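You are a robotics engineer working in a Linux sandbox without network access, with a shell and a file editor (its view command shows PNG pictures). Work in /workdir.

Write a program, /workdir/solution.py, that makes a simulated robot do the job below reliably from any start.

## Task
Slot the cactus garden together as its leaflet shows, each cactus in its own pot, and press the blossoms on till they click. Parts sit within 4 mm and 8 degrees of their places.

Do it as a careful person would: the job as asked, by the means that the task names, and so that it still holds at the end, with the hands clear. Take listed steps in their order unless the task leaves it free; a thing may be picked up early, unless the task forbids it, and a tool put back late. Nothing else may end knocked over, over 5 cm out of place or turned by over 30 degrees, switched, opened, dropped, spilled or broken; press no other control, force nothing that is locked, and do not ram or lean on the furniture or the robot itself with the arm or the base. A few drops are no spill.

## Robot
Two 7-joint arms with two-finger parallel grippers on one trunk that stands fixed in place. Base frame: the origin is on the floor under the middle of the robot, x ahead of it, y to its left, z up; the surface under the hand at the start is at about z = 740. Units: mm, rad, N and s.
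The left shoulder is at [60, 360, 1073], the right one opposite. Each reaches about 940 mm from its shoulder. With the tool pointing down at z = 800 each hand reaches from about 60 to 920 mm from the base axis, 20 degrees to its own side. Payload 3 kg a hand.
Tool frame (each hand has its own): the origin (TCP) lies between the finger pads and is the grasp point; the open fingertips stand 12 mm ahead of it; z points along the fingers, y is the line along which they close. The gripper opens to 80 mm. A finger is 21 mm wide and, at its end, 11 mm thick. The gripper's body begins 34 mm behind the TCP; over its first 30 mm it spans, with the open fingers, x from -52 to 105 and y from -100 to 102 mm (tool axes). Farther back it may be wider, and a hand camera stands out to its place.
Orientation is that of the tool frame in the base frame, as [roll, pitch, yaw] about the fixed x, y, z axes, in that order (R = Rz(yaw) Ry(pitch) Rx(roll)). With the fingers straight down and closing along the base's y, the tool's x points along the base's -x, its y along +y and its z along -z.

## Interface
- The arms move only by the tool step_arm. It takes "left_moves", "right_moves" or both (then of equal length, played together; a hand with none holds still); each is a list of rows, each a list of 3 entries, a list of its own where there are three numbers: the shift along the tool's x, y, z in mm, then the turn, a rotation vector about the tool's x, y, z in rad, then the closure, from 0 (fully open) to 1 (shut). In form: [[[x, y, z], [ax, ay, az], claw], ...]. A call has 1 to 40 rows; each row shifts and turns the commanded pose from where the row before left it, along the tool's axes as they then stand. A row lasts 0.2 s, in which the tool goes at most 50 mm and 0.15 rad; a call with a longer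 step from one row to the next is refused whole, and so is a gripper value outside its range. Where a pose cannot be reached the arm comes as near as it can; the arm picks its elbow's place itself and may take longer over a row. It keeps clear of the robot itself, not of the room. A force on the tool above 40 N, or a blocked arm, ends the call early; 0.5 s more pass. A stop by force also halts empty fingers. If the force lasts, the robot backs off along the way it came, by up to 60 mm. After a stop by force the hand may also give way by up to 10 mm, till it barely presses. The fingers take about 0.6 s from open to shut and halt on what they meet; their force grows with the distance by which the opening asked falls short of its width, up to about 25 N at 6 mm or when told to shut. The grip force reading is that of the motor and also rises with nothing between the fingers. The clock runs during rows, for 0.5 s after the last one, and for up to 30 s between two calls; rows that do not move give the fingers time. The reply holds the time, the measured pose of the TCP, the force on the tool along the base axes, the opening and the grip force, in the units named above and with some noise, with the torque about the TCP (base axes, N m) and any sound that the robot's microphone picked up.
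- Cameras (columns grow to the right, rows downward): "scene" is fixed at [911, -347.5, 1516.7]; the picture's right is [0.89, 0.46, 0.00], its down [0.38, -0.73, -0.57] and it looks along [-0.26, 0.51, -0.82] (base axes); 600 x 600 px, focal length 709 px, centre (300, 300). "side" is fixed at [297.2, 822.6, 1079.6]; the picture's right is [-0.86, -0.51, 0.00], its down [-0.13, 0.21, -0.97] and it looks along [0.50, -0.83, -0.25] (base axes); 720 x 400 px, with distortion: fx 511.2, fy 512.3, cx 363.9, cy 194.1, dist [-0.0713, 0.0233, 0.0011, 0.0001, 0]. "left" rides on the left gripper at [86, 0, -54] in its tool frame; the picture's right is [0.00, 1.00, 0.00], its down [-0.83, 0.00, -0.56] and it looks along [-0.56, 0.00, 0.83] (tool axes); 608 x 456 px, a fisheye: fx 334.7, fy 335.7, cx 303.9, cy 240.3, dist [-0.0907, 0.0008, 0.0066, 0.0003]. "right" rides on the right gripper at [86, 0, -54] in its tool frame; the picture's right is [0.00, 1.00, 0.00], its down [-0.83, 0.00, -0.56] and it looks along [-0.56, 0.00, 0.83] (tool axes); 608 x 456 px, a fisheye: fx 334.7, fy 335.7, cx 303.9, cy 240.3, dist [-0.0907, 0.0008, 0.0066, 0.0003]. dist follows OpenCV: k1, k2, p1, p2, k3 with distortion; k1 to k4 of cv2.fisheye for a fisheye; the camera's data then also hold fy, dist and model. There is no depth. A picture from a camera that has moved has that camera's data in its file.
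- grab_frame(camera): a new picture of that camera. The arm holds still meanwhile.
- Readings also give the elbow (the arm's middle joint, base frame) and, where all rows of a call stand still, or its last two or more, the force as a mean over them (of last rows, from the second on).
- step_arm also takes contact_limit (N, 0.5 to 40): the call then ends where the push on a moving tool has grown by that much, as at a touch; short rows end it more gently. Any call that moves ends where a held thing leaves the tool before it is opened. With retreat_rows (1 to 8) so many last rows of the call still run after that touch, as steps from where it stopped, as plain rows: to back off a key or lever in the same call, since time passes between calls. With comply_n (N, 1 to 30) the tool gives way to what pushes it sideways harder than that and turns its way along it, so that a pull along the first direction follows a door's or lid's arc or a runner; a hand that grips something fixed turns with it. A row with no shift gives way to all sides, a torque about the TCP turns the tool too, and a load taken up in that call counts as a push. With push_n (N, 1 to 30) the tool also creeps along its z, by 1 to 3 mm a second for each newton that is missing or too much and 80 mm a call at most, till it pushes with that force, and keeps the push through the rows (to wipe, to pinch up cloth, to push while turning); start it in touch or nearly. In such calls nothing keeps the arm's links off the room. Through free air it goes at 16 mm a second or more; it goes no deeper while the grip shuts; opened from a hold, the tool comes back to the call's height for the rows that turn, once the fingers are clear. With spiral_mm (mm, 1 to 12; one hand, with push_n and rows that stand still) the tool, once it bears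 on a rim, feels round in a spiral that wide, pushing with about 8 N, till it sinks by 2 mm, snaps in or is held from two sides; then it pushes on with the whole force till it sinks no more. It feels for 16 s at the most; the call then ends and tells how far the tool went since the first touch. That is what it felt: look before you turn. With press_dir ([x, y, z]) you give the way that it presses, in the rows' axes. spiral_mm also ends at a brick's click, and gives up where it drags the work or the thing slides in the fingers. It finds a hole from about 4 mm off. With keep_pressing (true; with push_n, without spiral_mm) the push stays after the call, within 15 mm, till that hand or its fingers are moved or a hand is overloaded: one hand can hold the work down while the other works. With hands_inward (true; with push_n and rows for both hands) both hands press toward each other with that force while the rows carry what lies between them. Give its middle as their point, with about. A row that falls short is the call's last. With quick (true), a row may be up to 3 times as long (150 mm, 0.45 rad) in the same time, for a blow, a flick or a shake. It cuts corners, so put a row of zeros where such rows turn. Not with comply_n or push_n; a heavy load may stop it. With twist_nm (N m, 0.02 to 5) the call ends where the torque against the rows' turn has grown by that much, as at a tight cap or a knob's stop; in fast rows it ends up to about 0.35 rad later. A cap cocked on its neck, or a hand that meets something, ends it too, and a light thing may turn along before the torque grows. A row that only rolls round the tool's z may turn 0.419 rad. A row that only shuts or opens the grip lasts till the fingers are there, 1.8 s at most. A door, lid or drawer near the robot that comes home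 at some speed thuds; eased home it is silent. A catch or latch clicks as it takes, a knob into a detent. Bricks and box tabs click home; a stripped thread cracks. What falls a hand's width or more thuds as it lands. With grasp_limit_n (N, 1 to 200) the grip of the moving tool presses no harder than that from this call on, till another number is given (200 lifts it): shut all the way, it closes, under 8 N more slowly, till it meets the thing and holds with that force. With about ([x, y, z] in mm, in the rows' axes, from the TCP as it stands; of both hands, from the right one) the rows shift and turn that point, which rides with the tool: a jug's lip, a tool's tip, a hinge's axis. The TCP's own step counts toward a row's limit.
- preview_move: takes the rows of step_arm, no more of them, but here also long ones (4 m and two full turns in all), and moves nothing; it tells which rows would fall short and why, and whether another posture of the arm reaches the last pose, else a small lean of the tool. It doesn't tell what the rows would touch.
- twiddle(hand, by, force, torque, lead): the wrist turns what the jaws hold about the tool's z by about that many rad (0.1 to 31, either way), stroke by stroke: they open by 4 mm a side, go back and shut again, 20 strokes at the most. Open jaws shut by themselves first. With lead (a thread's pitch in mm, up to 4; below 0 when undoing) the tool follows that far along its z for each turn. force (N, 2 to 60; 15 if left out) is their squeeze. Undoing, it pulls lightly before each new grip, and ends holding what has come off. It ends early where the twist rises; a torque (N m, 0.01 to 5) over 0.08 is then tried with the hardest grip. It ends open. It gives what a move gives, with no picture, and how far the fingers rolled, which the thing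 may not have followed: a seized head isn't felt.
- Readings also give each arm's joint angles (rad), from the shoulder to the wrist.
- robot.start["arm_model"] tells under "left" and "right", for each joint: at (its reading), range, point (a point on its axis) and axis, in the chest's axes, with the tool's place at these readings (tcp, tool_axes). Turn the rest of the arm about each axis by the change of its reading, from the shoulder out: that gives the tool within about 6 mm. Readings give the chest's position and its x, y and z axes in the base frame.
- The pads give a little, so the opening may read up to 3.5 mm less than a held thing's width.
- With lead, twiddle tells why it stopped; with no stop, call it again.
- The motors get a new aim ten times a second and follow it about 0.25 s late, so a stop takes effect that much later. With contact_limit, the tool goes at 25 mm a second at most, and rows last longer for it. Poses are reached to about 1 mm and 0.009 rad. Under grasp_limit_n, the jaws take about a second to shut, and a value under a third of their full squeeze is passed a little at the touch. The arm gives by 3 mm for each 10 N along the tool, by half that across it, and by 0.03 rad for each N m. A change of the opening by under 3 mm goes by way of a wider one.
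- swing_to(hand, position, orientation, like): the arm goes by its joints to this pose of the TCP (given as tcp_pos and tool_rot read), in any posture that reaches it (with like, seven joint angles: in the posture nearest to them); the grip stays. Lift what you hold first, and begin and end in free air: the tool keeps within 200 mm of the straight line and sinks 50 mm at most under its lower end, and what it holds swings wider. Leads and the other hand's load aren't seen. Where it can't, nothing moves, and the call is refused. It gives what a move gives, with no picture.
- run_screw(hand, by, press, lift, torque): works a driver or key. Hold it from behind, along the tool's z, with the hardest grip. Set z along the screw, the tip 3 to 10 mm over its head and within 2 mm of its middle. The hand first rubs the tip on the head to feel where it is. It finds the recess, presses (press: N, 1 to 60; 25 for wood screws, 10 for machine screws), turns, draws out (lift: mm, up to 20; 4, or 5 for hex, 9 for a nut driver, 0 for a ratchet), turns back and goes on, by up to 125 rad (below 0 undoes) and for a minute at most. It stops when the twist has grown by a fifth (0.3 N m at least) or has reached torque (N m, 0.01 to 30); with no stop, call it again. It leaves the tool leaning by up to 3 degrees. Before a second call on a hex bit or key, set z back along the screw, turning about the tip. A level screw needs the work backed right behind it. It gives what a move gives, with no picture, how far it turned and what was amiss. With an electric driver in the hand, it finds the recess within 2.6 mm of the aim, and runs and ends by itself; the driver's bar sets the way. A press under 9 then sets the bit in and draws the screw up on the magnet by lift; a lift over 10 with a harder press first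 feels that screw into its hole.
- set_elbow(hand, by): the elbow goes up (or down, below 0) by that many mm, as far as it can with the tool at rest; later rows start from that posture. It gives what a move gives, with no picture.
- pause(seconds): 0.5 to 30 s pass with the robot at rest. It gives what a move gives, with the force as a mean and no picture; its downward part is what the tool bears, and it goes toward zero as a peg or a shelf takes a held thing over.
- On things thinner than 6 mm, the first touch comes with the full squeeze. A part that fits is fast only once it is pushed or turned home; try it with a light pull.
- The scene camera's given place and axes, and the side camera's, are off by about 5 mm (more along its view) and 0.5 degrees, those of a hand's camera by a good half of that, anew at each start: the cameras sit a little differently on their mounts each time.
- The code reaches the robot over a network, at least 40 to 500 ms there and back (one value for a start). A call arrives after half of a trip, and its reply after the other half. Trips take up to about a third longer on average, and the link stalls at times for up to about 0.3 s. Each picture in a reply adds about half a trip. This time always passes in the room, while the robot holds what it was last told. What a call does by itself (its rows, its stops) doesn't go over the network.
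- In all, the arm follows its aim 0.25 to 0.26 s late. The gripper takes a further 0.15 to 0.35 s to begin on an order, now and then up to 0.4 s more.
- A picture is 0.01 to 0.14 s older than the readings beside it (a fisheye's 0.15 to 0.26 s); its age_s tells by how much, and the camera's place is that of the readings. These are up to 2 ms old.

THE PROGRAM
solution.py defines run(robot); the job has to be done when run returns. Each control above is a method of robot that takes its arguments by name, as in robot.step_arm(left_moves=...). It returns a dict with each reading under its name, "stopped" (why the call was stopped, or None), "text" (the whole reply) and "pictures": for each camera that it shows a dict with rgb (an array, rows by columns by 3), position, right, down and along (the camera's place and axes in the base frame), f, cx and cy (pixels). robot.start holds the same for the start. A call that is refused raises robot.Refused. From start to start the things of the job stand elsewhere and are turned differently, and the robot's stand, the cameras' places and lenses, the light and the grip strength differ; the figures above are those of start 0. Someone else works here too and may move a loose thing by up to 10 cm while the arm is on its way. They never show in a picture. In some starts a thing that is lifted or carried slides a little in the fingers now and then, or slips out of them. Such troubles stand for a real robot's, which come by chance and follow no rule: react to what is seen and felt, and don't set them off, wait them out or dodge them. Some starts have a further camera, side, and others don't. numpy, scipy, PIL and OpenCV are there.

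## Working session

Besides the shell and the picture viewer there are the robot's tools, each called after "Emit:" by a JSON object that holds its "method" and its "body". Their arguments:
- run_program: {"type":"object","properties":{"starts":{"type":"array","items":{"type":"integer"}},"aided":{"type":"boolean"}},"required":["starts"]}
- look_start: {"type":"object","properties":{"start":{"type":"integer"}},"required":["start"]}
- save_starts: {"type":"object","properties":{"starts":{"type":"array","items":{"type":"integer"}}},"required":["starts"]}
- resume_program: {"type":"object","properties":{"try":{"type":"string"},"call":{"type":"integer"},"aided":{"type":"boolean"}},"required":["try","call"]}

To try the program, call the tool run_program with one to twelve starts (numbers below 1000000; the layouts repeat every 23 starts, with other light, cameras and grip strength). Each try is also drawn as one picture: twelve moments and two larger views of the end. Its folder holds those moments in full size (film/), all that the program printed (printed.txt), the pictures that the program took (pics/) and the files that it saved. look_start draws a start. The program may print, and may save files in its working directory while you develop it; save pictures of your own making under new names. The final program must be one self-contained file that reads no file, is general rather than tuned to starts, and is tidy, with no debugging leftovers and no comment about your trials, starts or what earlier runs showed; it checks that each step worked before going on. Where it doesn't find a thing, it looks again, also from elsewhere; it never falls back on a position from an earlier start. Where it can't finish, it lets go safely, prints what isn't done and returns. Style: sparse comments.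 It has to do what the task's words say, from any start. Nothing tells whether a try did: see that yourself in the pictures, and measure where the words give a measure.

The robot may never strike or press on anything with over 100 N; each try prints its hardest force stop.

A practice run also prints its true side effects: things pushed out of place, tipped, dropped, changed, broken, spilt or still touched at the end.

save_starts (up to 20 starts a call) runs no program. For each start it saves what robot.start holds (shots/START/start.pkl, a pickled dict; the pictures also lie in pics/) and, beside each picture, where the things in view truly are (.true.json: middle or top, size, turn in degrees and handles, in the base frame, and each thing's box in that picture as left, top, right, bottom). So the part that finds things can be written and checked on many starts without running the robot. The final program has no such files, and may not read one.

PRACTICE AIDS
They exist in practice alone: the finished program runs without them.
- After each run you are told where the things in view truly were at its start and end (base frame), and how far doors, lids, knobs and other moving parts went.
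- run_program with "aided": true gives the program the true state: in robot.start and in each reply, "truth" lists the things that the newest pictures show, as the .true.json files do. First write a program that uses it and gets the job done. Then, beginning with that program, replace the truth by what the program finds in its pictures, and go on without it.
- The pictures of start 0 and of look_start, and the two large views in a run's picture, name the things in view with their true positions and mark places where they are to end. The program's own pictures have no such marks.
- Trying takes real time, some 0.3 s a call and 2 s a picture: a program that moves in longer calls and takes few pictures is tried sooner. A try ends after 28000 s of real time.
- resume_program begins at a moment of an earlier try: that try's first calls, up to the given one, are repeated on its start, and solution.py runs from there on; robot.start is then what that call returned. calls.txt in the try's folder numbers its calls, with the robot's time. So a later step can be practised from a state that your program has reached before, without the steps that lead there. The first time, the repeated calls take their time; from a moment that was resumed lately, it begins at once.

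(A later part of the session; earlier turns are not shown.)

```bash
cd /workdir && sed -n 258,365p src/h_work.py; cat tools/dev.py; cat exp/dbg.py; cat exp/e6.py; cat tools/build.sh
```

```text
        if not self.travel(arm, raised(part.pose @ plan.grasp, 55)):
            arm.shunned.append(part.pose @ plan.grasp)
            raise Trouble("no way to the " + part.name)
        look()
        self.track(pictures, part)
        log(" pick", between(before, part.pose) * DEG, [agreement([p], [part], self.scene).round(2).item() for p in pictures])
        return part.pose @ plan.grasp

    def slide(self, plan):
        """Draws the part along the table with the fingertips pressed on it."""
        arm, part = plan.arm, plan.job.part
        T = self.approach(plan, 0)
        untouched = arm.move(raised(T, 8), 15, contact_limit=6) and arm.move(raised(T, -10), 1.5, contact_limit=3)
        log(" touch", (arm.reading - T)[:3, 3], untouched)
        if untouched or (arm.reading - T)[2, 3] > 4:
            arm.shunned.append(T)
            raise Trouble("the fingers missed the top of the " + part.name)
        start = arm.pose
        end = shift(*(plan.target - T)[:2, 3]) @ start
        arm.run([start] * 2 + straight(start, end, 6 if part.strayed else 4), push_n=4, press_dir=(-start[2, :3]).tolist())
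        arm.arrive(arm.reading)
        part.put(shift(*(arm.pose - start)[:2, 3]) @ part.pose)
        arm.move(raised(arm.pose, 55), 10)
        before = part.pose  # dbg
        self.confirm([self.picture(arm)], part)
        log(" slid", between(before, part.pose) * DEG, sound(arm))

    def pick(self, plan):
        arm, part = plan.arm, plan.job.part
        T = self.approach(plan, min(plan.width + SPARE, 80))
        flat = lies_flat(part)
        if self.space(part).hand_room(T, arm.opening) < -0.5:
            raise Trouble("the %s stands closer to something than was thought" % part.name)
        T = raised(T, -9 * flat)  # the fingertips feel for what a flat part lies on
        if not (arm.move(raised(T, 30), 15) and arm.move(T, 5, contact_limit=6)):
            short = (arm.reading - T)[2, 3]
            log(" short by", (arm.reading - T)[:3, 3], sound(arm))
            if short > 2.5 + 4 * flat:
                arm.shunned.append(T)
                raise Trouble("the fingers met something at the " + part.name)
            T = raised(T, short + (0.6 if flat else 2))
        arm.run([T] * 2)
        if not arm.close_on(part, plan.width):
            arm.shunned.append(T)
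            part.missing = part.strayed
            raise Trouble("missed the " + part.name)
        part.origin, part.aim, part.clicked = part.pose, None, False
        arm.hold(part, part.pose)
        up = part.pose[:3, 2] if leaning(part.pose) < 20 else Z
        if not arm.move(shift(*up * 25) @ arm.pose, 5, contact_limit=10):
            raise Trouble("the %s did not come free" % part.name)
        arm.move(raised(arm.pose, 25), 20)
        self.check_turn(arm)

    def turned_pose(self, arm, picture):
        """A pot or blossom may have turned, and a pot shifted, between the fingers."""
        part, before = arm.held, arm.held.pose
        places = [shift(*aside * arm.pose[:3, 0]) @ before @ turn("z", share * part.shape.guise)
                  for aside, share in lattice((0, 10, -10) if part.is_pot else (0,), np.linspace(-0.53, 0.53, 9))]
        sigma = np.r_[np.array([0.16, 0.16, 0.06]) * part.shape.height, np.radians([2, 2, 6])]
        model = part if part.is_pot else Thing(part.name, blossom_shape(close=True))
        results = self.try_places([picture], model, places, sigma)
        angles = np.array([gap(before, pose)[1] for _, pose in results])
        doubts = angles.clip(0, 10) / 60 if part.is_pot else angles.clip(0, 15) ** 2 / 1500
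        best = np.argmax([quality for quality, _ in results] * (1 - doubts))
        log(" in hand", arm.width, between(before, results[best][1]) * DEG, np.array([r[0] for r in results[:5]]))
        return results[best][1]

    def check_turn(self, arm):
        if arm.held.shape.guise:
            arm.hold(arm.held, self.turned_pose(arm, self.picture(arm)))

    def check_petals(self, arm, picture):
        """Allows for a held blossom's turn about its stem; a large one calls for a new plan."""
        part = arm.held
        angle = np.degrees(between(part.pose, self.turned_pose(arm, picture))[5])
        if abs(angle) > 3:
            arm.hold(part, part.pose @ turn("z", angle))
        if abs(angle) > 10:
            raise Trouble("the %s has turned in the hand" % part.name)

    def meetings(self, giver, taker, grasp):
        """Poses of the giving hand, over the table, at which the other can come at the part; the best first."""
        space, base, rated = self.space(), self.things["base"].pose, []
        across = inv(giver.pose) @ giver.held.pose @ grasp
        for i, rotation in enumerate(Rotation.random(1500, random_state=0).as_matrix()):
            T = shift(base[0, 3] - 70, base[1, 3] * (i % 2), self.table + (220, 260, 300)[i % 3])
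            T[:3, :3] = rotation
            poses, upward = [(giver, T), (taker, T @ across)], max(T[2, 2], (T @ across)[2, 2])
            poses += [(arm, U @ shift(z=-100)) for arm, U in poses]
            if upward < 0.3 and all(arm.slack(U) > 12 for arm, U in poses):
                a, b = giver.spheres(T), taker.spheres(T @ across)
                margin = min([apart(a[11:18], b), apart(a, b[11:18]), self.wall_room(a), self.wall_room(b)]
                             + [space.hand_room(U, 80, 50) for _, U in poses]
                             + [space.room(T @ inv(giver.pose) @ giver.held.pose, giver.held.shape.boxes, 50)])
                if margin > 35:
                    rated.append((30 * upward + T[2, 3] / 10 - min([arm.slack(U) for arm, U in poses] + [25]), T))
        return [T for _, T in sorted(rated, key=lambda r: r[0])]

    def hand_over(self, plan):
        """The planned hand takes the part from the other in the air."""
        taker, giver, part = plan.arm, self.other(plan.arm), plan.job.part
        self.park(taker)
        if not any(self.travel(giver, T) for T in self.meetings(giver, taker, plan.grasp)[:10]):
            raise Trouble("the hands find no place to meet")
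        taker.grip(80)
        T, pictures = part.pose @ plan.grasp, [self.picture(giver)]
        for axis in (T[:3, 1], T[:3, 0]):
import sys, json, glob, pickle, time
sys.path.insert(0,'/workdir/tools')
import numpy as np, cv2
np.set_printoptions(precision=2, suppress=True, linewidth=200)
for f in sorted(glob.glob('/workdir/src/*.py')):
    exec(compile(open(f).read(), f, 'exec'))
from mont import mont
import cam as camtool
from truth import truth
def cam_pose(d):
    T=np.eye(4); T[:3,:4]=np.column_stack([d['right'],d['down'],d['along'],d['position']])
    u,_,v=np.linalg.svd(T[:3,:3]); T[:3,:3]=u@v
    return T
def overlay(pic, things, scene, scale=3, crop=None, gain=1.5, reach=3):
    im=np.clip(pic.data['rgb'][:,:,::-1].astype(np.float32)*gain,0,255).astype(np.uint8)
    im=cv2.resize(im,None,fx=scale,fy=scale,interpolation=cv2.INTER_CUBIC)
    alluv=[]
    for s in sightings([pic],things,scene,reach):
        f,v=s.match(np.zeros(s.count),1.0)
        alluv.append(s.uv)
        for uv,val in zip(s.uv,v):
            c=(0,255,0) if val>0.35 else (0,255,255) if val>0.12 else (0,0,255)
            cv2.circle(im,tuple(np.rint(((uv+0.5)*scale-0.5)*16).astype(int)),16 if scale>1.5 else 8,c,-1,cv2.LINE_AA,4)
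    if crop=='auto' and alluv:
        a=np.vstack(alluv); crop=(max(0,int(a[:,0].min())-15),max(0,int(a[:,1].min())-15),int(a[:,0].max())+15,int(a[:,1].max())+15)
    if crop and crop!='auto': im=im[int(crop[1]*scale):int(crop[3]*scale),int(crop[0]*scale):int(crop[2]*scale)]
    return im
exec(open('/workdir/exp/dbg.py').read())
class Fake:
    Refused=Exception
    def __init__(s,f):
        s.start=pickle.load(open(f,'rb')); s.start.setdefault('arm_model',pickle.load(open('/workdir/runs/017_start0/start.pkl','rb'))['arm_model'])
def load_fit(folder, call):
    c=Builder(Fake(f'/workdir/runs/{folder}/start.pkl'))
    s=pickle.load(open(f'/workdir/runs/{folder}/fit_{call:04d}.pkl','rb')); restore(c,s)
    pics=[Picture(p['data'],[c.arms[p['arm']].link if p['now'] else link_from(p['hand']),c.arms[p['arm']].mount],c.arms[p['arm']].white,[(T, b if len(b) < 13 else np.delete(b, 4, 0)) for T, b in p['hands']]) for p in s['pics']]
    return c,pics
def load_mark(folder, call):
    c=Builder(Fake(f'/workdir/runs/{folder}/start.pkl'))
    s=pickle.load(open(f'/workdir/runs/{folder}/mark_{call:04d}.pkl','rb')); restore(c,s)
    return c,s
import pickle, time, os, traceback
np.set_printoptions(precision=2, suppress=True, linewidth=200)
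DEG = np.r_[1, 1, 1, 57.3, 57.3, 57.3]
CALLS = [0]
def log(*a):
    with open('log.txt', 'a') as f: print(file=f, *[round(float(x), 2) if isinstance(x, (float, np.floating)) else np.array(x, float) if isinstance(x, tuple) else x for x in a])
TRUE = {'base': 'garden base', 'fence': 'picket fence', 'sign': 'yellow sign'}
def true_name(n):
    if n.startswith(('broad', 'pegged')) and 'rack' not in n: return n + ' cactus half'
    if n.startswith('blossom'): return 'pink blossom'
    return TRUE.get(n, n)
def compare(cell, truth, names=None):
    if not truth: return
    out = []
    for t in cell.scene:
        c = [x for x in truth if x['name'] == true_name(t.name)]
        if not c or names and t.name not in names: continue
        h = t.shape.boxes[:, 1, 2].max()
        p = act(t.pose, np.array([0, 0, h / 2]))
        if leaning(t.pose) > 5:
            x = min(c, key=lambda x: np.linalg.norm(p - x['centre']))
            out.append('%s %s lean %.0f true %s at %s' % (t.name, np.round(p - x['centre'], 1), leaning(t.pose), x['tilt'], x['centre'])); continue
        x = min(c, key=lambda x: np.linalg.norm(p - x['centre']))
        m = 60 if 'blossom' in t.name else 180
        out.append('%s %s %.1f%s' % (t.name, np.round(p - x['centre'], 1), (heading(t.pose) - x['yaw'] - 90 + m / 2) % m - m / 2, ' tilt %d' % x['tilt'] if x['tilt'] else ''))
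    log('; '.join(out))
_shapes = {}
def shape_for(n):
    n = 'leaflet' if 'leaflet' in n else 'blossom' if 'blossom' in n else n
    if n not in _shapes:
        _shapes[n] = (board_shape() if n == 'base' else neighbour_shape() if n == 'other kit' else leaflet_shape() if n == 'leaflet' else block_shape(36, 230, 16) if n == 'fence block'
            else block_shape(210, 80, 22) if n == 'broad rack' else block_shape(170, 116, 22) if n == 'pegged rack'
            else plate_shape(n, 'white', 10) if n == 'fence' else plate_shape(n, 'yellow', 10) if n == 'sign' else blossom_shape() if n == 'blossom'
            else pot_shape(n.split()[0]) if n.endswith('pot') else plate_shape(n, n.split()[1], 24))
    return _shapes[n]
def link_state(l): return (l.pose, l.mean, l.sigma)
def link_from(s):
    l = Link(s[1], s[2]); l.pose = s[0]; return l
def state_of(cell):
    key = {id(t): n for n, t in cell.things.items()}
    key.update({id(a): a.side for a in cell.arms})
    return dict(things={n: (link_state(t.link), key.get(id(t.carrier))) for n, t in cell.things.items()},
                flags={n: (t.origin, t.aim, t.missing, t.strayed, t.clicked) for n, t in cell.things.items()},
                arms=[dict(link=link_state(a.link), slip=link_state(a.slip), mount=link_state(a.mount), opening=a.opening, held=key.get(id(a.held)),
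                           reply={k: v for k, v in a.reply.items() if k != 'pictures'}) for a in cell.arms],
                table=cell.table, wall=cell.wall, call=CALLS[0])
def restore(cell, s):
    cell.things = {n: Thing('leaflet' if 'leaflet' in n else n, shape_for(n)) for n in s['things']}
    by = dict(cell.things, left=cell.arms[0], right=cell.arms[1])
    for n, (l, c) in s['things'].items():
        cell.things[n].link, cell.things[n].carrier = link_from(l), by.get(c)
    for n, fl in s.get('flags', {}).items():
        t = cell.things[n]; t.origin, t.aim, t.missing, t.strayed, t.clicked = fl
    for a, d in zip(cell.arms, s['arms']):
        a.link, a.slip, a.mount, a.opening, a.held, a.reply = link_from(d['link']), link_from(d['slip']), link_from(d['mount']), d['opening'], by.get(d['held']), d['reply']
    cell.table, cell.wall = s['table'], s['wall']
def mark(cell, name, plan=None):
    s = state_of(cell); s['name'] = name
    if plan: s['plan'] = dict(arm=plan.arm.side, grasp=plan.grasp, width=plan.width, seat=plan.seat, ending=plan.ending, stop=plan.job.depth == 0)
    pickle.dump(s, open('mark_%04d.pkl' % CALLS[0], 'wb'))
    log('#%d %s t=%.0f cpu=%.0f' % (CALLS[0], name, max(a.reply['t'] for a in cell.arms), time.process_time()))
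def keep(cell, pictures):
    s = state_of(cell)
    s['pics'] = [dict(data={k: v for k, v in p.data.items()}, hand=link_state(p.chain[0]), now=any(p.chain[0] is a.link for a in cell.arms), arm=int(p.chain[1] is cell.arms[1].mount), hands=p.hands) for p in pictures]
    pickle.dump(s, open('fit_%04d.pkl' % CALLS[0], 'wb'))
class Counted:
    def __init__(s, robot, start=None):
        s.robot, s.Refused, s.start, s.last, s.truth = robot, robot.Refused, start or robot.start, None, robot.start.get('truth')
        s.seen = {}
        pickle.dump(s.start, open('start.pkl', 'wb'))
    def __getattr__(s, name):
        def call(**k):
            CALLS[0] += 1
            s.last = r = getattr(s.robot, name)(**k)
            s.truth = r.get('truth') or s.truth
            for t in r.get('truth') or []:
                key = t['name']
                if key == 'pink blossom':
                    known = s.seen.setdefault(key, [])
                    if not any(np.linalg.norm(np.array(o['centre']) - t['centre']) < 3 for o in known):
                        known.append(t)
                        with open('moves.txt', 'a') as f: f.write('%d %s %s yaw %s tilt %s\n' % (CALLS[0], key, t['centre'], t['yaw'], t['tilt']))
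                    continue
                old = s.seen.get(key)
                if old is None or np.linalg.norm(np.array(old['centre']) - t['centre']) > 3 or abs(old['tilt'] - t['tilt']) > 5:
                    s.seen[key] = t
                    with open('moves.txt', 'a') as f: f.write('%d %s %s yaw %s tilt %s%s\n' % (CALLS[0], key, t['centre'], t['yaw'], t['tilt'], '' if old else ' FIRST'))
            for a in getattr(s, 'cell', None).arms if s.__dict__.get('cell') else ():
                c = [t for t in r.get('truth') or [] if a.held and t['name'] == true_name(a.held.name)]
                if c and a.side + '_tcp_pos' in r:
                    T = shift(*r[a.side + '_tcp_pos']); T[:3, :3] = Rotation.from_euler('xyz', r[a.side + '_tool_rot']).as_matrix()
                    p = min((act(inv(T), np.array(t['centre'])) for t in c), key=np.linalg.norm)
                    old = s.seen.get('hand' + a.side)
                    if old and old[0] is a.slip and np.linalg.norm(p - old[1]) > 3: log('  TRUE SLIDE', CALLS[0], a.held.name, p - old[1], r[a.side + '_gripper_width'])
                    if not old or old[0] is not a.slip or np.linalg.norm(p - old[1]) > 3: s.seen['hand' + a.side] = (a.slip, p)
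            with open('replies.txt', 'a') as f:
                rows = k.get('left_moves') or k.get('right_moves') or []
                f.write('%d %s %s n=%d %s\n   %s\n' % (CALLS[0], name, 'L' if 'left_moves' in k else 'R' if 'right_moves' in k else '', len(rows), {a: b for a, b in k.items() if 'moves' not in a}, r['text'].replace('\n', ' | ')))
            return r
        return call
def resumed(robot, folder, call, cls=None):
    start = pickle.load(open('/workdir/runs/%s/start.pkl' % folder, 'rb'))
    cell = (cls or Builder)(Counted(robot, start))
    f = '/workdir/runs/%s/mark_%04d.pkl' % (folder, call)
    s = pickle.load(open(f if os.path.exists(f) else f.replace('mark_', 'fit_'), 'rb'))
    restore(cell, s); CALLS[0] = call
    return cell, s
def plan_from(cell, job, s):
    p = s['plan']
    return Plan(0, job, cell.arms[p['arm'] == 'right'], p['grasp'], p['width'], p['seat'], p['ending'])
def describe(p, c):
    if p is None: return 'NONE'
    job = p.job
    T = job.host.pose @ p.seat @ p.ending @ p.grasp; sp = c.space(job.part)
    r0 = min(sp.hand_room(raised(job.part.pose @ p.grasp, h), p.width + SPARE) for h in (0, 12, 25, 45)); r1 = min(sp.hand_room(raised(T, h), release_opening(p)) for h in (0, 12, 25, 45))
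    return '%s w%d t%d y%d e%d/%d r%d,%d s%d,%d c%.0f' % (p.arm.side[0], p.width, np.degrees(np.arccos(-T[2, 2])), heading(T @ DOWN), gap(p.ending, np.eye(4))[1], p.ending[2, 3], r0, r1, p.arm.slack(job.part.pose @ p.grasp), p.arm.slack(T), p.cost) + (' SLIDE %s' % (inv(job.host.pose) @ job.part.pose - job.seat)[:2, 3].round().astype(int).__neg__() if not p.width else ' @%s/%d' % (job.seat[:2, 3].astype(int), heading(job.seat)) if job.depth == 0 else '')
def sound(arm):
    return ' '.join(l for l in arm.reply['text'].split('\n') if not l.startswith(('left', 'right', 'chest', 't:', 'stopped', 'truth')))[:200]
def DEBUG_APART(arm, target):
    import gc
    cell = [o for o in gc.get_objects() if isinstance(o, Cell)][0]
    a, b, o = arm.angles, arm.joints.posture(target), cell.other(arm).spheres()
    return np.array([apart(arm.joints.spheres(a + f * (b - a)), o) for f in np.linspace(0, 1, 6)]).round(), np.degrees(b).round()
_run, _Builder = run, Builder
def run(robot):
    import resource
    global Builder
    robot = Counted(robot)
    class Builder(_Builder):
        def survey(self):
            robot.cell = self
            keep(self, super().survey())
            compare(self, robot.start.get('truth'))
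            mark(self, 'surveyed')
        def place(self, plan):
            arm, part = plan.arm, plan.job.part
            kind = [k for k in TODO if k in part.name]
            if kind:
                TODO.remove(kind[0])
                f = RNG.uniform(0.25, 0.9); goal = self.aim(plan, plan.entry + 25)
                T = arm.pose.copy() if f < 0.5 else goal.copy()
                T[:3, 3] = (1 - f) * arm.pose[:3, 3] + f * goal[:3, 3] + RNG.normal(size=3) * 10
                T[2, 3] = max(arm.pose[2, 3], goal[2, 3]) + RNG.uniform(0, 25)
                while self.space().room(raised(T @ inv(arm.pose) @ part.pose, -10), part.shape.boxes) < 12 or self.space().hand_room(T, 80) < 15: T = raised(T, 10)
                if ROOMY:
                    sp, base, in_use, spots = self.space(), self.things['base'].pose, self.stretch(), []
                    for x, y in lattice(range(-60, 121, 15), range(-300, 301, 15)):
                        U = base @ shift(x, y, 30)
                        if in_use(U[:3, 3]) and abs(y) > 120 and x < 60: spots.append((Space([t for t in self.scene if t is not part and act(t.pose, t.shape.hull)[:, 2].max() > 775], -np.inf).room(U, np.array([[(0, 0, 0), (0, 0, 60.)]]), 110) + RNG.uniform(0, 15), U))
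                    for _, U in sorted(spots, key=lambda s: -s[0])[:60]:
                        T = shift(*U[:2, 3] - arm.pose[:2, 3]) @ arm.pose @ turn('x', RNG.normal() * 15) @ turn('y', RNG.normal() * 15)
                        T[2, 3] = 780
                        while sp.room(raised(T @ inv(arm.pose) @ part.pose, -10), part.shape.boxes) < 20 or sp.hand_room(T, 80) < 20: T = raised(T, 10)
                        if arm.slack(T) > 10 and self.route(arm, T, 0, True): break
                ok = self.travel(arm, T)
                log('INJECT', part.name, ok, T[:3, 3])
                arm.opening = min(80, arm.width + 10)
                robot.step_arm(**arm.rows([arm.pose] * 5))
                arm.grip(0)
            super().place(plan)
    RNG = np.random.default_rng(int(abs(robot.start['left_tcp_pos'][0] * robot.start['right_tcp_pos'][1]) * 10) + SEED)
    TODO = list(DROPS(RNG))
    try:
        _run(robot)
    except Exception as e:
        log(traceback.format_exc()); print('FAILED', repr(e)[:200])
    print('calls', CALLS[0], 'rss', resource.getrusage(0).ru_maxrss // 1000, 'cpu', round(time.process_time()))
SEED = ROOMY = 0
def DROPS(rng): return []
#!/bin/bash
# build.sh [extra files]: solution.py = src/*.py + extras
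cd /workdir; cat src/*.py "$@" > solution.py; python3 -c "import ast;ast.parse(open('solution.py').read())" && wc -l solution.py
```

```bash
cd /workdir && ls -d runs/*_start17 runs/*_start40 runs/*_start109 2>/dev/null; for d in runs/*_start17 runs/*_start40 runs/*_start109; do echo $d; ls $d | grep -c mark_; [ -f $d/log.txt ] && grep -E "pot [lrN]|slid|TROUBLE" $d/log.txt | head -20; done; sed -n 1,195p runs/042_start132/calls.txt | awk '{printf "%s %s %s | ", $1, $2, $4} END {print ""}'
```

```text
runs/029_start17
runs/035_start40
runs/036_start40
runs/040_start109
runs/029_start17
31
blue pot l w0 t24 y-137 e0/0 r13,18 s26,42 c28 SLIDE [-20  77] 
 slid [0.25 2.56 0.63 0.05 0.02 0.25] 
blue pot l w53 t8 y179 e9/3 r13,4 s9,54 c22 
cream pot r w53 t8 y179 e0/0 r14,13 s13,31 c13 
orange pot l w0 t24 y87 e0/0 r14,18 s29,26 c12 SLIDE [ -9 -34] 
 slid [ 0.5   1.11  0.16 -0.7  -0.07 -0.46] 
orange pot l w53 t0 y0 e0/0 r-3,9 s22,49 c7 
blue pot l w0 t14 y-137 e0/0 r15,15 s35,26 c25 SLIDE [  9 -34] 
 slid [ 0.64 -3.56 -0.13  0.04  0.11 -0.04] 
blue pot l w53 t15 y0 e13/5 r11,2 s20,55 c21 
cream pot r w53 t8 y179 e0/0 r14,13 s13,31 c13 
orange pot l w53 t0 y0 e0/0 r4,9 s22,49 c7 
blue pot l w53 t15 y0 e13/5 r3,6 s20,55 c21 
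blue pot l w52 t15 y0 e13/5 r30,7 s24,55 c8 HELD
orange pot l w53 t0 y0 e0/0 r4,8 s22,49 c8 
orange pot l w52 t0 y0 e0/0 r17,9 s25,49 c1 HELD
cream pot r w53 t7 y0 e0/0 r6,5 s12,43 c13 
cream pot r w52 t7 y0 e0/0 r30,5 s17,43 c3 HELD
runs/035_start40
14
blue pot l w0 t25 y-137 e0/0 r12,17 s27,43 c27 SLIDE [-21  77] 
 slid [-0.18  1.69  0.57  0.04  0.1  -0.44] 
blue pot l w53 t9 y179 e9/3 r14,4 s10,54 c21 
cream pot r w0 t21 y-143 e0/0 r21,9 s29,26 c13 SLIDE [ 28 -48] 
 slid [-0.74 -3.35  0.46  0.02  0.12 -0.65] 
cream pot r w53 t14 y179 e0/0 r9,7 s23,47 c6 
orange pot l w0 t24 y87 e0/0 r15,17 s29,29 c12 SLIDE [ -9 -34] 
 slid [ 0.64  1.22  0.48  0.1  -0.03  0.63] 
orange pot l w53 t0 y0 e0/0 r-2,10 s22,49 c6 
blue pot l w0 t15 y-138 e0/0 r15,14 s37,28 c25 SLIDE [  9 -34] 
 slid [ 0.08 -7.19  0.15  0.1   0.03 -0.01] 
blue pot l w53 t15 y0 e13/5 r7,2 s21,55 c21 
cream pot r w53 t14 y179 e0/0 r9,7 s23,47 c6 
orange pot l w53 t0 y0 e0/0 r6,10 s22,49 c6 
blue pot l w53 t15 y0 e13/5 r4,5 s21,55 c20 
blue pot l w53 t15 y0 e13/5 r30,7 s25,55 c7 HELD
TROUBLE the blue pot has slipped out of the hand
  look for blue pot None [0.45 0.38 0.34 0.32 0.32 0.32] [731.06 218.54 781.96] 88
blue pot l w45 t69 y-179 e0/0 r5,11 s50,11 c55 @[-36  96]/89 
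blue pot l w44 t69 y176 e0/0 r29,4 s55,12 c31 @[-36  96]/89 HELD
runs/036_start40
25
blue pot l w0 t25 y-137 e0/0 r14,17 s27,42 c28 SLIDE [-21  77] 
 slid [ 1.24  0.19  0.48  0.05  0.12 -0.31] 
blue pot l w53 t8 y179 e9/3 r12,4 s10,54 c22 
cream pot r w0 t21 y-143 e0/0 r21,10 s29,26 c13 SLIDE [ 27 -48] 
 slid [-0.76 -2.36  0.47  0.02  0.07 -0.35] 
cream pot r w53 t14 y179 e0/0 r8,7 s24,47 c6 
orange pot l w0 t25 y87 e0/0 r15,17 s29,29 c14 SLIDE [-18 -30] 
 slid [ 0.95  2.24  0.24 -0.33 -0.07 -0.16] 
orange pot l w0 t15 y-32 e0/0 r16,13 s33,24 c13 SLIDE [19 -5] 
 slid [-8.06  2.56  0.87 -0.22 -0.06 -0.63] 
orange pot l w53 t0 y0 e0/0 r-3,9 s21,49 c8 
blue pot l w0 t15 y-138 e0/0 r14,15 s36,28 c26 SLIDE [  9 -34] 
 slid [ 1.58 -4.28  0.3   0.07  0.05  0.22] 
blue pot l w53 t15 y0 e13/5 r8,2 s21,55 c20 
cream pot r w53 t14 y179 e0/0 r8,7 s24,47 c6 
orange pot l w53 t0 y0 e0/0 r4,9 s21,49 c8 
blue pot l w53 t15 y-1 e13/5 r4,5 s21,55 c20 
blue pot l w52 t15 y0 e13/5 r30,7 s24,55 c7 HELD
cream pot r w53 t14 y179 e0/0 r8,7 s24,47 c6 
cream pot r w53 t14 y179 e0/0 r30,8 s28,47 c1 HELD
runs/040_start109
0
1 4.0 swing_to | 2 6.6 swing_to | 3 6.7 grab_frame | 4 8.7 swing_to | 5 8.8 grab_frame | 6 12.5 swing_to | 7 12.7 grab_frame | 8 16.2 swing_to | 9 16.4 grab_frame | 10 18.9 swing_to | 11 19.0 grab_frame | 12 21.4 swing_to | 13 21.6 grab_frame | 14 25.0 swing_to | 15 25.2 grab_frame | 16 28.8 swing_to | 17 32.4 swing_to | 18 32.6 grab_frame | 19 34.6 swing_to | 20 34.8 grab_frame | 21 38.7 swing_to | 22 38.9 grab_frame | 23 42.3 swing_to | 24 42.5 grab_frame | 25 45.7 swing_to | 26 45.9 grab_frame | 27 48.2 swing_to | 28 48.4 grab_frame | 29 51.8 swing_to | 30 52.0 grab_frame | 31 83.2 pause | 32 113.6 swing_to | 33 114.5 step_arm | 34 119.1 swing_to | 35 119.3 grab_frame | 36 121.8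 step_arm | 37 124.7 swing_to | 38 124.8 grab_frame | 39 128.3 step_arm | 40 130.7 step_arm | 41 135.8 step_arm | 42 138.1 step_arm | 43 138.2 grab_frame | 44 146.2 pause | 45 160.2 swing_to | 46 161.0 step_arm | 47 166.2 swing_to | 48 166.3 grab_frame | 49 168.6 step_arm | 50 171.9 swing_to | 51 172.0 grab_frame | 52 175.7 step_arm | 53 179.0 step_arm | 54 180.3 step_arm | 55 182.0 step_arm | 56 183.2 step_arm | 57 185.9 step_arm | 58 187.6 step_arm | 59 197.2 pause | 60 232.3 swing_to | 61 233.2 step_arm | 62 239.7 swing_to | 63 239.8 grab_frame | 64 242.3 step_arm | 65 249.7 swing_to | 66 250.7 swing_to | 67 250.9 grab_frame | 68 254.3 step_arm | 69 257.1 step_arm | 70 260.0 step_arm | 71 262.3 step_arm | 72 262.4 grab_frame | 73 275.0 pause | 74 306.5 step_arm | 75 308.6 swing_to | 76 313.6 swing_to | 77 314.5 swing_to | 78 314.7 grab_frame | 79 316.9 step_arm | 80 319.4 swing_to | 81 319.6 grab_frame | 82 321.6 step_arm | 83 323.1 step_arm | 84 324.3 step_arm | 85 325.2 step_arm | 86 329.3 swing_to | 87 332.7 swing_to | 88 332.9 grab_frame | 89 335.5 swing_to | 90 335.7 grab_frame | 91 338.2 swing_to | 92 338.4 grab_frame | 93 349.9 swing_to | 94 350.0 grab_frame | 95 353.3 swing_to | 96 353.5 grab_frame | 97 356.5 swing_to | 98 356.6 grab_frame | 99 359.5 swing_to | 100 359.7 grab_frame | 101 393.7 swing_to | 102 394.5 step_arm | 103 398.5 swing_to | 104 398.7 grab_frame | 105 400.9 step_arm | 106 403.2 swing_to | 107 403.4 grab_frame | 108 406.6 step_arm | 109 408.9 step_arm | 110 411.8 step_arm | 111 414.1 step_arm | 112 414.3 grab_frame | 113 418.6 pause | 114 421.1 pause | 115 435.3 step_arm | 116 440.7 swing_to | 117 440.9 grab_frame | 118 443.3 step_arm | 119 444.5 swing_to | 120 447.3 swing_to | 121 448.2 swing_to | 122 448.4 grab_frame | 123 452.1 step_arm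 | 124 454.4 step_arm | 125 456.5 step_arm | 126 458.8 step_arm | 127 459.0 grab_frame | 128 462.3 pause | 129 464.0 step_arm | 130 469.6 swing_to | 131 473.0 swing_to | 132 473.2 grab_frame | 133 476.2 step_arm | 134 480.0 swing_to | 135 484.8 swing_to | 136 484.9 grab_frame | 137 489.1 step_arm | 138 491.1 step_arm | 139 492.2 step_arm | 140 493.5 step_arm | 141 495.4 step_arm | 142 496.8 step_arm | 143 498.8 swing_to | 144 502.5 swing_to | 145 502.7 grab_frame | 146 503.0 grab_frame | 147 511.1 step_arm | 148 512.2 step_arm | 149 512.4 grab_frame | 150 512.7 grab_frame | 151 516.4 step_arm | 152 517.5 step_arm | 153 517.6 preview_move | 154 523.0 step_arm | 155 524.6 step_arm | 156 526.8 step_arm | 157 527.0 grab_frame | 158 527.3 grab_frame | 159 552.1 pause | 160 574.4 pause | 161 580.0 swing_to | 162 581.0 swing_to | 163 581.9 step_arm | 164 586.3 swing_to | 165 587.4 swing_to | 166 587.6 grab_frame | 167 589.4 step_arm | 168 596.9 swing_to | 169 598.0 swing_to | 170 598.2 grab_frame | 171 600.6 step_arm | 172 602.5 step_arm | 173 603.6 step_arm | 174 605.4 step_arm | 175 607.1 step_arm | 176 608.6 step_arm | 177 608.7 grab_frame | 178 616.0 swing_to | 179 617.6 swing_to | 180 618.9 swing_to | 181 623.3 swing_to | 182 623.5 grab_frame | 183 623.8 grab_frame | 184 632.4 step_arm | 185 633.5 step_arm | 186 633.7 grab_frame | 187 634.0 grab_frame | 188 637.0 step_arm | 189 638.1 step_arm | 190 638.3 preview_move | 191 641.0 step_arm | 192 642.3 step_arm | 193 644.6 step_arm | 194 644.7 grab_frame | 195 645.0 grab_frame | 
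```

```bash
cd /workdir && cat src/e_cell.py src/f_survey.py
```

```text
# ---------------------------------------------------------------- the workplace

TABLE = 740.0
STANDING = np.r_[6, 6, 0.4, np.radians([0.3, 0.3, 6])]
LEANING = np.r_[6, 6, 0.6, np.radians([0.5, 3, 6])]
AT_REST = np.r_[2.5, 2.5, 0.4, np.radians([0.2, 0.2, 2])]
PLAY = np.r_[0.8, 0.8, 0.3, np.radians([0.5, 1.5, 1.5])]
BLOCKS = {"pegged rack": (170, 116, 22), "broad rack": (210, 80, 22), "fence block": (36, 230, 16)}
RACKS = {"fence": "fence block", "broad": "broad rack", "sign": "broad rack",
         "pegged": "pegged rack", "blossom": "pegged rack"}
CACTI = {"round": "blue", "tall": "orange", "paddle": "cream"}


class Space:
    """Distances from the things on the table."""

    def __init__(self, things, table):
        self.points, self.table = np.vstack([act(t.pose, t.shape.hull) for t in things]), table
        x, y, z = columns = np.ascontiguousarray(self.points.T, np.float32)
        self.within = functools.lru_cache(600)(lambda x0, y0, x1, y1, z0: columns.compress(
            (x > x0) & (y > y0) & (x < x1) & (y < y1) & (z > z0), 1))

    def room(self, T, boxes, most=30):
        low, high = boxes[:, 0].min(0) - most, boxes[:, 1].max(0) + most
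        lowest = (boxes * T[2, :3]).min(1).sum(1).min() + T[2, 3]
        reach = T[:2, 3] + (np.sort(np.stack([low, high], -1) * T[:2, :3, None]).sum(1)).T
        points = self.within(*np.floor(reach[0] / 40) * 40, *np.ceil(reach[1] / 40) * 40, (lowest - most) // 10 * 10)
        T, low, high = np.float32(T), np.float32(low), np.float32(high)
        local = T[:3, :3].T @ (points - T[:3, 3:])
        near = local.compress(((local > low[:, None]) & (local < high[:, None])).all(0), 1)
        return min(float(distance_to_boxes(near.T, np.float32(boxes))), lowest - self.table, most)

    def hand_room(self, T, opening, most=30):
        return self.room(T, CORES, self.room(T, hand_boxes(opening), most) + BULGE) - BULGE


class Relief:
    """The heights of the table and of the solid things on it, as they would bear the given thing."""

    def __init__(self, cell, thing):
        hull, heights = thing.shape.hull, np.full((400, 500), cell.table, np.float32)
        self.points = np.random.default_rng(0).permutation(hull)[:60].astype(np.float32)
        for other in cell.scene:
            if other.shape.mask is None and thing not in ancestors(other):
                points = act(other.pose, other.shape.hull)
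                np.maximum.at(heights, self.cells(points), points[:, 2])
        self.heights = cv2.morphologyEx(heights, cv2.MORPH_CLOSE, np.ones((5, 5)))

    @staticmethod
    def cells(points):
        return (points[..., 0] / 4).astype(int).clip(0, 399), (points[..., 1] / 4 + 250).astype(int).clip(0, 499)

    def clearances(self, poses):
        points = self.points @ np.swapaxes(poses[..., :3, :3], -1, -2) + poses[..., None, :3, 3]
        return points[..., 2] - self.heights[self.cells(points)]

    def rested(self, poses):
        poses = poses.copy()
        poses[:, 2, 3] -= np.partition(self.clearances(poses), 2)[:, 2]
        return poses

    def bears(self, pose):
        clearances = self.clearances(pose)
        return np.quantile(clearances, 0.15) > -8 and clearances.min() < 30


def apart(a, b):
    return (np.linalg.norm(a[:, None, :3] - b[:, :3], axis=2) - a[:, None, 3] - b[:, 3]).min()


class Cell:
    """Both arms and what is known of the things round them."""

    def __init__(self, robot):
        self.robot = robot
        self.arms = [Arm(robot, "left"), Arm(robot, "right")]
        self.things, self.table, self.wall = {}, TABLE, shift(2000)
        self.blind = []  # camera places from which something was not to be seen

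    @property
    def scene(self):
        return list(self.things.values())

    def other(self, arm):
        return self.arms[arm is self.arms[0]]

    def load(self, thing):
        return [t for t in self.scene if t.carrier is thing]

    def space(self, *without):
        return Space([t for t in self.scene if t not in without and t.carrier not in self.arms], self.table)

    def on_table(self, pose):
        """Whether a thing at that pose stands upright on the table itself."""
        return leaning(pose) < 3 and pose[2, 3] < self.table + 3

    def stretch(self):
        """A test for whether a point lies over the stretch of table that the things stand on."""
        back = inv(self.wall)
        used = act(back, self.space().points)[:, :2]
        low, high = used.min(0), np.minimum(used.max(0), (-100, np.inf))
        return lambda point: ((low < act(back, point)[:2]) & (act(back, point)[:2] < high)).all()

    def wall_room(self, spheres):
        """An arm's distance from the wall and, for its wrist and forearm, from the leaflets."""
        wrist = spheres[spheres[:, 3] > 70, :3]
        sheets = [distance_to_boxes(act(inv(t.pose), wrist), t.shape.boxes) - 55 for t in self.scene if t.name == "leaflet"]
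        return min(sheets + [-(act(inv(self.wall), spheres[:, :3])[:, 0] + spheres[:, 3]).max()])

    def rests(self, arm, poses=()):
        """Places for the idle hand before its own shoulder; first those clear of the other hand at the poses."""
        other = self.other(arm)
        spheres = np.vstack([other.spheres()] + [other.spheres(T) for T in poses if other.slack(T)])
        places = [shift(*arm.shoulder) @ turn("z", angle * arm.sign) @ shift(out, 0, up) @ DOWN
                  for out, up in ((370, -60), (290, -120), (400, 150)) for angle in (10, 0, -10, -20, -30, -40, -50)]
        places = [T for T in places if arm.slack(T)]
        return sorted(places, key=lambda T: -min(apart(arm.spheres(T), spheres), 1.5 * self.wall_room(arm.spheres(T)), 90))

    def picture(self, arm, data=None):
        data = data or self.robot.grab_frame(camera=arm.side)["pictures"][arm.side]
        return Picture(data, [arm.link, arm.mount], arm.white, [(a.pose, a.boxes) for a in self.arms])

    def view(self, arm, target, azimuth, elevation, distance):
        """The hand's pose whose camera looks at the target from that direction."""
        camera = (shift(*target) @ turn("z", azimuth) @ turn("y", 90 + elevation) @ turn("z", 90)
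                  @ shift(z=-distance))
        return camera @ inv(arm.mount.pose)

    def route(self, arm, goal, caution, insist):
        """Poses and joint angles that lead to the goal clear of the things and the other arm, or None.

        With more caution (0 to 3), the way draws farther back towards the robot.
        If it insists, the arm may also keep to the posture that it has."""
        space, spheres = self.space(), self.other(arm).spheres()
        start, joints, checked = arm.pose, arm.joints, {}
        grip = inv(start) @ arm.held.pose if arm.held else None
        error = start - joints.frames(arm.angles)[2]

        def margins(q, T):
            room, own = space.hand_room(T, arm.width), arm.spheres(T, q)
            if arm.held:
                room = min(room, space.room(raised(T @ grip, -10), arm.held.shape.boxes))
            return np.array([room, apart(own, spheres), self.wall_room(own)])

        def clear(A, a, B, b):
            n = int(gap(A, B)[0] / 10 + np.abs(b - a).max() / 0.06) + 1
            for f in np.random.default_rng(0).permutation(n) / n + 1 / n:
                q = a + f * (b - a)
                T = joints.frames(q)[2] + (A is start) * (1 - f) * error
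                eased = [least + 0.15 * np.linalg.norm(T[:2, 3] - place) for place, least in tight]
                if (T[2, 3] < min(A[2, 3], B[2, 3]) - 40 or np.linalg.norm((T - A - f * (B - A))[:3, 3]) > 170
                        or (margins(q, T) < np.min(eased + [(15, 20, 30)], 0)).any()):
                    return False
            return True

        def in_stages(A, B):
            """The straight way with two stops, at which the hand is turned as the joints would turn it."""
            a, b = joints.posture(A), joints.posture(B)
            stops = [] if a is None or b is None else [(f, joints.frames(a + f * (b - a))[2]) for f in (1 / 3, 2 / 3)]
            return [A] + [shift(*(A + f * (B - A) - T)[:3, 3]) @ T for f, T in stops] + [B]

        def drawn(T, pull, rise):
            return shift(*unit((arm.shoulder - T[:3, 3]) * (1, 1, 0)) * pull) @ raised(T, max(0, rise))

        if not arm.slack(goal):
            return None
        tight = [(T[:2, 3], margins(q, T) - 2) for q, T in ((arm.angles, start), (joints.posture(goal), goal))]
        options, rest = [] if caution else [[]], self.rests(arm)[0]
        for pull, height in itertools.product((0, 80, 180)[caution:], range(820, 1120, 20)):
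            if height > min(start[2, 3], goal[2, 3]) + 10:
                ends = [drawn(T, pull, height - T[2, 3]) for T in (start, goal)]
                options += [ends[1:], ends[:1]] * (not caution) + [ends] + [in_stages(*ends)] * (height > 1000)
        steps = (0, 60), (80, 60), (0, 0), (0, 130), (80, 130), (80, 220), (180, 220)
        options += [[drawn(start, *a), rest, drawn(goal, *b)] for a, b in itertools.product(steps, steps)]
        for steady, option in itertools.product((False, True)[:1 + insist], options):
            way = [(start, arm.angles)]
            for T in [T for T in option if min(max(gap(T, start)), max(gap(T, goal))) > 5] + [goal]:
                way.append((T, joints.posture(T, way[-1][1] if steady else None)))
                key = way[-1][1] is not None and np.r_[way[-2][1], way[-1][1]].tobytes()
                if key not in checked:
                    checked[key] = key and clear(*way[-2], *way[-1])
                if not checked[key]:
                    break
            else:
                return way[1:]
        return None

    def travel(self, arm, goal, insist=True):
        """Takes the hand to the goal; if the robot won't swing there by any route, then row by row."""
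        for caution in (0, 1, 2, 3) if insist else (0,):
            way = self.route(arm, goal, caution, insist)
            if way is None and not caution:
                return False
            if way and all(arm.swing(*stop) for stop in way):
                return True
        way = insist and self.route(arm, goal, 0, insist)
        return bool(way) and all(arm.swing(*stop) or arm.glide(*stop) for stop in way)

    def park(self, arm, poses=()):
        if not any(gap(arm.pose, T)[0] < 20 or self.travel(arm, T) for T in self.rests(arm, poses)[:5]):
            raise Trouble("the %s hand finds no way out" % arm.side)

    def look(self, arm, target, azimuth, elevation, distance):
        """A picture from about that direction, in a list that is empty if the arm can't get there."""
        T = self.view(arm, target, azimuth, elevation, distance)
        for _ in range(20):
            if arm.slack(T) < 8:
                T = shift(*unit((arm.shoulder - T[:3, 3]) * (1, 1, 0)) * 12) @ T
        T = raised(T, max(0, self.table + 175 - T[2, 3]))
        usable = arm.slack(T) >= 8 and min(self.space().hand_room(T, arm.width), self.wall_room(arm.spheres(T))) > 25
        return [self.picture(arm)] if usable and self.travel(arm, T, insist=False) else []

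    def overview(self, place, distance=320, directions=((-60, 55), (0, 70), (45, 50))):
        """Pictures from a few sides, by the hands that are free."""
        pictures, ahead = [], heading(self.things["base"].pose)
        for arm in sorted(self.arms, key=lambda a: np.linalg.norm(a.shoulder - place)):
            if not arm.held and len(pictures) < 3:
                self.park(self.other(arm), [shift(*place + 150 * Z) @ DOWN])
                for azimuth, elevation in directions:
                    pictures += self.look(arm, place, ahead + azimuth * arm.sign, elevation, distance)
        return pictures

    def fit(self, pictures, things, mounts=False):
        links = [t.carrier.slip if t.carrier in self.arms else t.link for t in things]
        hands = [p.chain[0] for p in pictures] + [t.carrier.link for t in things if t.carrier in self.arms]
        extra = list(dict.fromkeys(hands)) + [a.mount for a in self.arms if mounts]
        refine(pictures, things, self.scene, links + extra)

    def try_places(self, pictures, thing, places, sigma):
        """Fits the thing from each of the places, leaving it where it was; returns (quality, pose), the best first."""
        results, link, carrier = [], thing.link, thing.carrier
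        scene = [t for t in self.scene if t.name != thing.name] + [thing]
        for pose in places:
            thing.link, thing.carrier = Link(pose, sigma), None
            if thing.shape.size.max() > 150:
                align(pictures, [thing], scene, thing.link, sigma * (1.5, 1.5, 0.5, 0.1, 0.1, 0.4), 30)
            align(pictures, [thing], scene, thing.link, sigma * 0.5)
            refine(pictures, [thing], scene, [thing.link], (3, 2))
            colour = colour_match(pictures, thing.shape, thing.pose[None])[0]
            results.append((np.sqrt(max(colour, 0) * agreement(pictures, [thing], scene)), thing.pose))
        thing.link, thing.carrier = link, carrier
        return best_first(results)

    def seek(self, pictures, thing, guesses, sigma, tilting=False):
        """Searches the pictures for the thing, from sets of random poses; returns (quality, pose), the best first."""
        shape, others = thing.shape, [t for t in self.scene if thing not in ancestors(t)]
        twins = [t for t in others if t.shape.colour == shape.colour]
        blanked = [picture.without(twins) for picture in pictures] if thing in self.scene else pictures
        hits = [hit for poses in guesses for hit in search(blanked, shape, poses, others, 4, tilting)]
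        hits.sort(key=lambda hit: -hit[1])
        places = [T @ turn("z", angle) for T, score in hits[:8] for angle in {0, shape.guise}
                  if score > max(0.1, 0.6 * hits[0][1])]
        return [r for r in self.try_places(pictures, thing, places, sigma) if not taken(others, shape, r[1][None])]

    def find(self, pictures, thing, centre, extent, height, sigma, least):
        """Searches for a thing that stands round the centre and enters it where it's found."""
        centre = shift(*centre[:2, 3], self.table + height) @ turn("z", heading(centre))
        results = self.seek(pictures, thing, [scattered(centre, extent)], sigma)
        if not results or results[0][0] < 0.4: log("find", thing.name, [round(float(r[0]), 2) for r in results], results[0][1][:3, 3] if results else None)
        if not results or results[0][0] < least:
            return False
        thing.put(results[0][1], sigma)
        self.things[thing.name] = thing
        return True


class Survey(Cell):
    # target (back, out), azimuth (outward), elevation, distance
    VIEWS = [((0, 40), -70, 55, 270), ((0, 0), -115, 62, 260), ((0, 40), 0, 78, 250),
             ((10, 110), -15, 38, 310), ((60, 200), 45, 58, 290), ((110, 270), 5, 72, 290),
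             ((0, 120), 75, 45, 290)]

    def find_board(self, pictures):
        board, self.things = Thing("base", board_shape()), {}
        for attempt in range(4):
            if self.find(pictures, board, shift(650), (280, 550), 0, np.r_[8, 8, 3, STANDING[3:]], 0.25):
                break
            pictures = []
            for arm in self.arms:
                arm.move(shift(480 + 40 * attempt, arm.sign * (330 - 50 * attempt), 1100) @ DOWN)
                pictures.append(self.picture(arm))
        else:
            raise Lost("the garden base is not to be seen")
        if board.pose[:2, 0] @ board.pose[:2, 3] < 0:
            board.link.set(board.pose @ turn("z", 180))
        self.find_leaflets(pictures, board)
        return board, pictures

    def find_leaflets(self, pictures, board):
        """The garden's leaflet stands behind the base, in a row with another kit's and close to the wall."""
        along, up, lean = spaced(-200, 200, 16), spaced(20, 130, 8), turn("y", -60)
        edges = [np.vstack([lattice([d], along, [0]), lattice(up, [d - 210, 210 - d], [0])]) for d in (4, -5)]

        def best(centre, angles, backs, sides, neighbours=(0,), count=None):
            places = np.array([centre @ turn("z", a) @ shift(x, y) for a, x, y in lattice(angles, backs, sides)])
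            scores = sum(brighter(pictures, edges[0][:count], edges[1][:count], places @ shift(y=y) @ lean)
                         for y in neighbours)
            return scores.max(), places[scores.argmax()]

        own = shift(*board.pose[:2, 3], self.table + 4) @ turn("z", heading(board.pose))
        own = best(own, spaced(-8, 8, 0.7), spaced(110, 190, 2), [0], count=len(along))[1]
        own = best(own, [0], [0], spaced(-200, 200, 3))[1]
        rows = []
        for side in (-1, 1):
            row = best(own, spaced(-3, 3, 0.3), spaced(-6, 6, 2), (-3, 0, 3), (0, 660 * side))[1]
            rows.append((*best(row, [0], [0], side * spaced(480, 900, 3)), row))
        score, other, own = best_first(rows)[0]
        log("leaflet", own[:3, 3], heading(own), other[:3, 3], [round(float(r[0]), 2) for r in rows])
        self.wall = own @ shift(195)
        self.things["leaflet"] = Thing("leaflet", leaflet_shape(), own @ lean)
        self.things["other leaflet"] = Thing("leaflet", leaflet_shape(), other @ lean)
        self.things["other kit"] = Thing("other kit", neighbour_shape(), raised(other, -4))
        if score < 0.3:
            del self.things["other leaflet"], self.things["other kit"]

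    def survey(self):
        """Finds the base and the parts, and begins anew if the base is moved meanwhile."""
        from_above = [self.picture(a, self.robot.start["pictures"][a.side]) for a in self.arms]
        for _ in range(3):
            (board, from_above), pictures = self.find_board(from_above), []
            for arm in self.arms:
                self.park(self.other(arm))
                for (back, out), azimuth, elevation, distance in self.VIEWS:
                    target = act(board.pose, np.array([back, out * arm.sign, 16]))
                    pictures += self.look(arm, target, heading(board.pose) + azimuth * arm.sign, elevation, distance)
            self.calibrate(pictures, board)
            if min(agreement([picture], [board], self.scene, 0.5) for picture in pictures) > 0.35:
                break
            for arm in self.arms:
                arm.mount.pose, self.table = arm.mount.mean, TABLE
                self.park(arm)
            from_above = [self.picture(arm) for arm in self.arms]
        else:
            raise Lost("the views of the garden base don't agree")
        self.find_leaflets(from_above + pictures, board)
        self.find_kit(pictures)
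        self.fit(pictures, [t for t in self.scene if len(t.shape.edges)], mounts=True)
        self.table = board.pose[2, 3]
        for arm in self.arms:
            arm.mount.set(arm.mount.pose)
        for name, thing in self.things.items():
            rack = self.things.get(RACKS.get(name.split()[0])) if name not in BLOCKS else None
            thing.put(thing.pose, PLAY if rack else AT_REST, rack)
        return pictures  # dbg

    def calibrate(self, pictures, board):
        """Finds how the cameras sit on the hands, from the base seen in many ways."""
        board.link.sigma = np.r_[10, 10, 2, np.radians([0.1, 0.1, 5])]
        board.link.set(shift(*board.pose[:2, 3], TABLE) @ turn("z", heading(board.pose)))
        for wide in (spread(6, 0.5), spread(2, 0.2)):
            for picture in pictures:
                hand = picture.chain[0]
                hand.pose = hand.mean
                align([picture], [board], self.scene, hand, wide, 30)
            self.fit(pictures, [board], mounts=True)
        self.table = board.pose[2, 3]
        turned = self.try_places(pictures, board, [board.pose, board.pose @ turn("z", 180)], STANDING)
        board.link.set(turned[0][1], STANDING)

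    def find_kit(self, pictures):
        def locate(name, shape, centre, extent, height=0, sigma=STANDING):
            thing = Thing(name, shape)
            for side in (0, 0.6, -0.6, None):
                if self.find(pictures, thing, centre, extent, height, sigma, 0.32 if side == 0 else 0.25):
                    return thing.pose
                if side is not None:
                    pictures.extend(self.overview(act(centre, side * extent[1] * Y)))
            raise Lost("the %s is not to be found" % name)

        garden = self.things["base"].pose
        racks = {name: locate(name, block_shape(*size), garden, (190, 400)) for name, size in BLOCKS.items()}
        locate("fence", plate_shape("fence", "white", 10), racks["fence block"], (5, 5), 6, LEANING)
        for kind, cactus in itertools.product(("broad", "pegged"), CACTI):
            name = kind + " " + cactus
            locate(name, plate_shape(name, cactus, 24), racks[kind + " rack"], (110, 60), 4, LEANING)
        locate("sign", plate_shape("sign", "yellow", 10), racks["broad rack"], (110, 60), 12, LEANING)
        for i in range(3):
            locate("blossom %d" % i, blossom_shape(), racks["pegged rack"], (90, 70), 22)
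        for colour in POCKETS:
            locate(colour + " pot", pot_shape(colour), garden @ shift(50), (220, 450))
```

```bash
cd /workdir && export OMP_NUM_THREADS=1 OPENBLAS_NUM_THREADS=1 && grep -E "^#" runs/036_start40/log.txt | head -30; cat tools/show.py | head -40; ls runs/042_start132/pics/*.png | xargs -n1 basename | tr '\n' ' '
```

```text
#30 surveyed t=59 cpu=80
#115 hover fence t=461 cpu=376
#121 fence done t=470 cpu=378
#147 hover blue pot t=563 cpu=452
#153 blue pot done t=571 cpu=454
#181 hover cream pot t=636 cpu=472
#187 cream pot done t=643 cpu=474
#213 hover orange pot t=720 cpu=504
#219 orange pot done t=728 cpu=506
#245 hover broad tall t=798 cpu=533
#251 broad tall done t=809 cpu=535
#276 hover broad paddle t=874 cpu=554
#282 broad paddle done t=885 cpu=557
#309 hover broad round t=944 cpu=570
#315 broad round done t=955 cpu=572
#342 hover pegged tall t=1026 cpu=595
#348 pegged tall done t=1039 cpu=598
#373 hover pegged round t=1102 cpu=611
#379 pegged round done t=1113 cpu=615
#404 hover pegged paddle t=1179 cpu=632
#410 pegged paddle done t=1191 cpu=636
#438 hover blossom 0 t=1276 cpu=671
#444 blossom 0 done t=1284 cpu=674
#471 hover blossom 1 t=1349 cpu=691
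#481 blossom 1 done t=1368 cpu=694
#481 blossom 2 done t=1368 cpu=695
#481 blossom 2 done t=1368 cpu=696
#481 blossom 2 done t=1368 cpu=697
#481 blossom 2 done t=1368 cpu=698
#481 blossom 2 done t=1368 cpu=699
exec(open('/workdir/tools/dev.py').read())
# show.py folder call names(comma) scale [crop radius]
c,pics=load_fit(sys.argv[1],int(sys.argv[2]))
things=[c.things[n] for n in sys.argv[3].split(',')]
sc=float(sys.argv[4]) if len(sys.argv)>4 else 1.5
ims=[]
for p in pics:
    crop=None
    if len(sys.argv)>5:
        r=int(sys.argv[5]); z=float(sys.argv[6]) if len(sys.argv)>6 else 10
        uv=p.project(act(inv(p.pose)@things[0].pose,np.array([[0,0,z]])))[0][0]
        crop=(max(0,uv[0]-r),max(0,uv[1]-r),max(0,uv[0]-r)+2*r,max(0,uv[1]-r)+2*r)
    ims.append(overlay(p,things,c.scene,sc,crop,gain=1.3))
mont(ims,2,1,'/workdir/v/a.png')
000_left.png 000_right.png 000_scene.png 000_side.png 004_left.png 006_left.png 009_left.png 011_left.png 014_left.png 016_left.png 019_left.png 023_right.png 025_right.png 028_right.png 030_right.png 033_right.png 035_right.png 038_right.png 045_left.png 049_left.png 056_left.png 063_right.png 067_right.png 082_left.png 087_left.png 092_left.png 100_left.png 103_left.png 111_right.png 113_right.png 115_right.png 118_right.png 120_right.png 122_right.png 124_right.png 129_left.png 132_left.png 137_left.png 144_left.png 149_left.png 154_left.png 160_left.png 164_left.png 174_left.png 175_right.png 178_left.png 179_right.png 187_left.png 188_right.png 198_right.png 202_right.png 209_right.png 215_right.png 216_left.png 219_right.png 220_left.png 227_left.png 228_right.png 234_left.png 237_left.png 242_left.png 247_left.png 251_left.png 258_left.png 265_left.png 266_right.png 269_left.png 270_right.png 277_left.png 278_right.png 
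```

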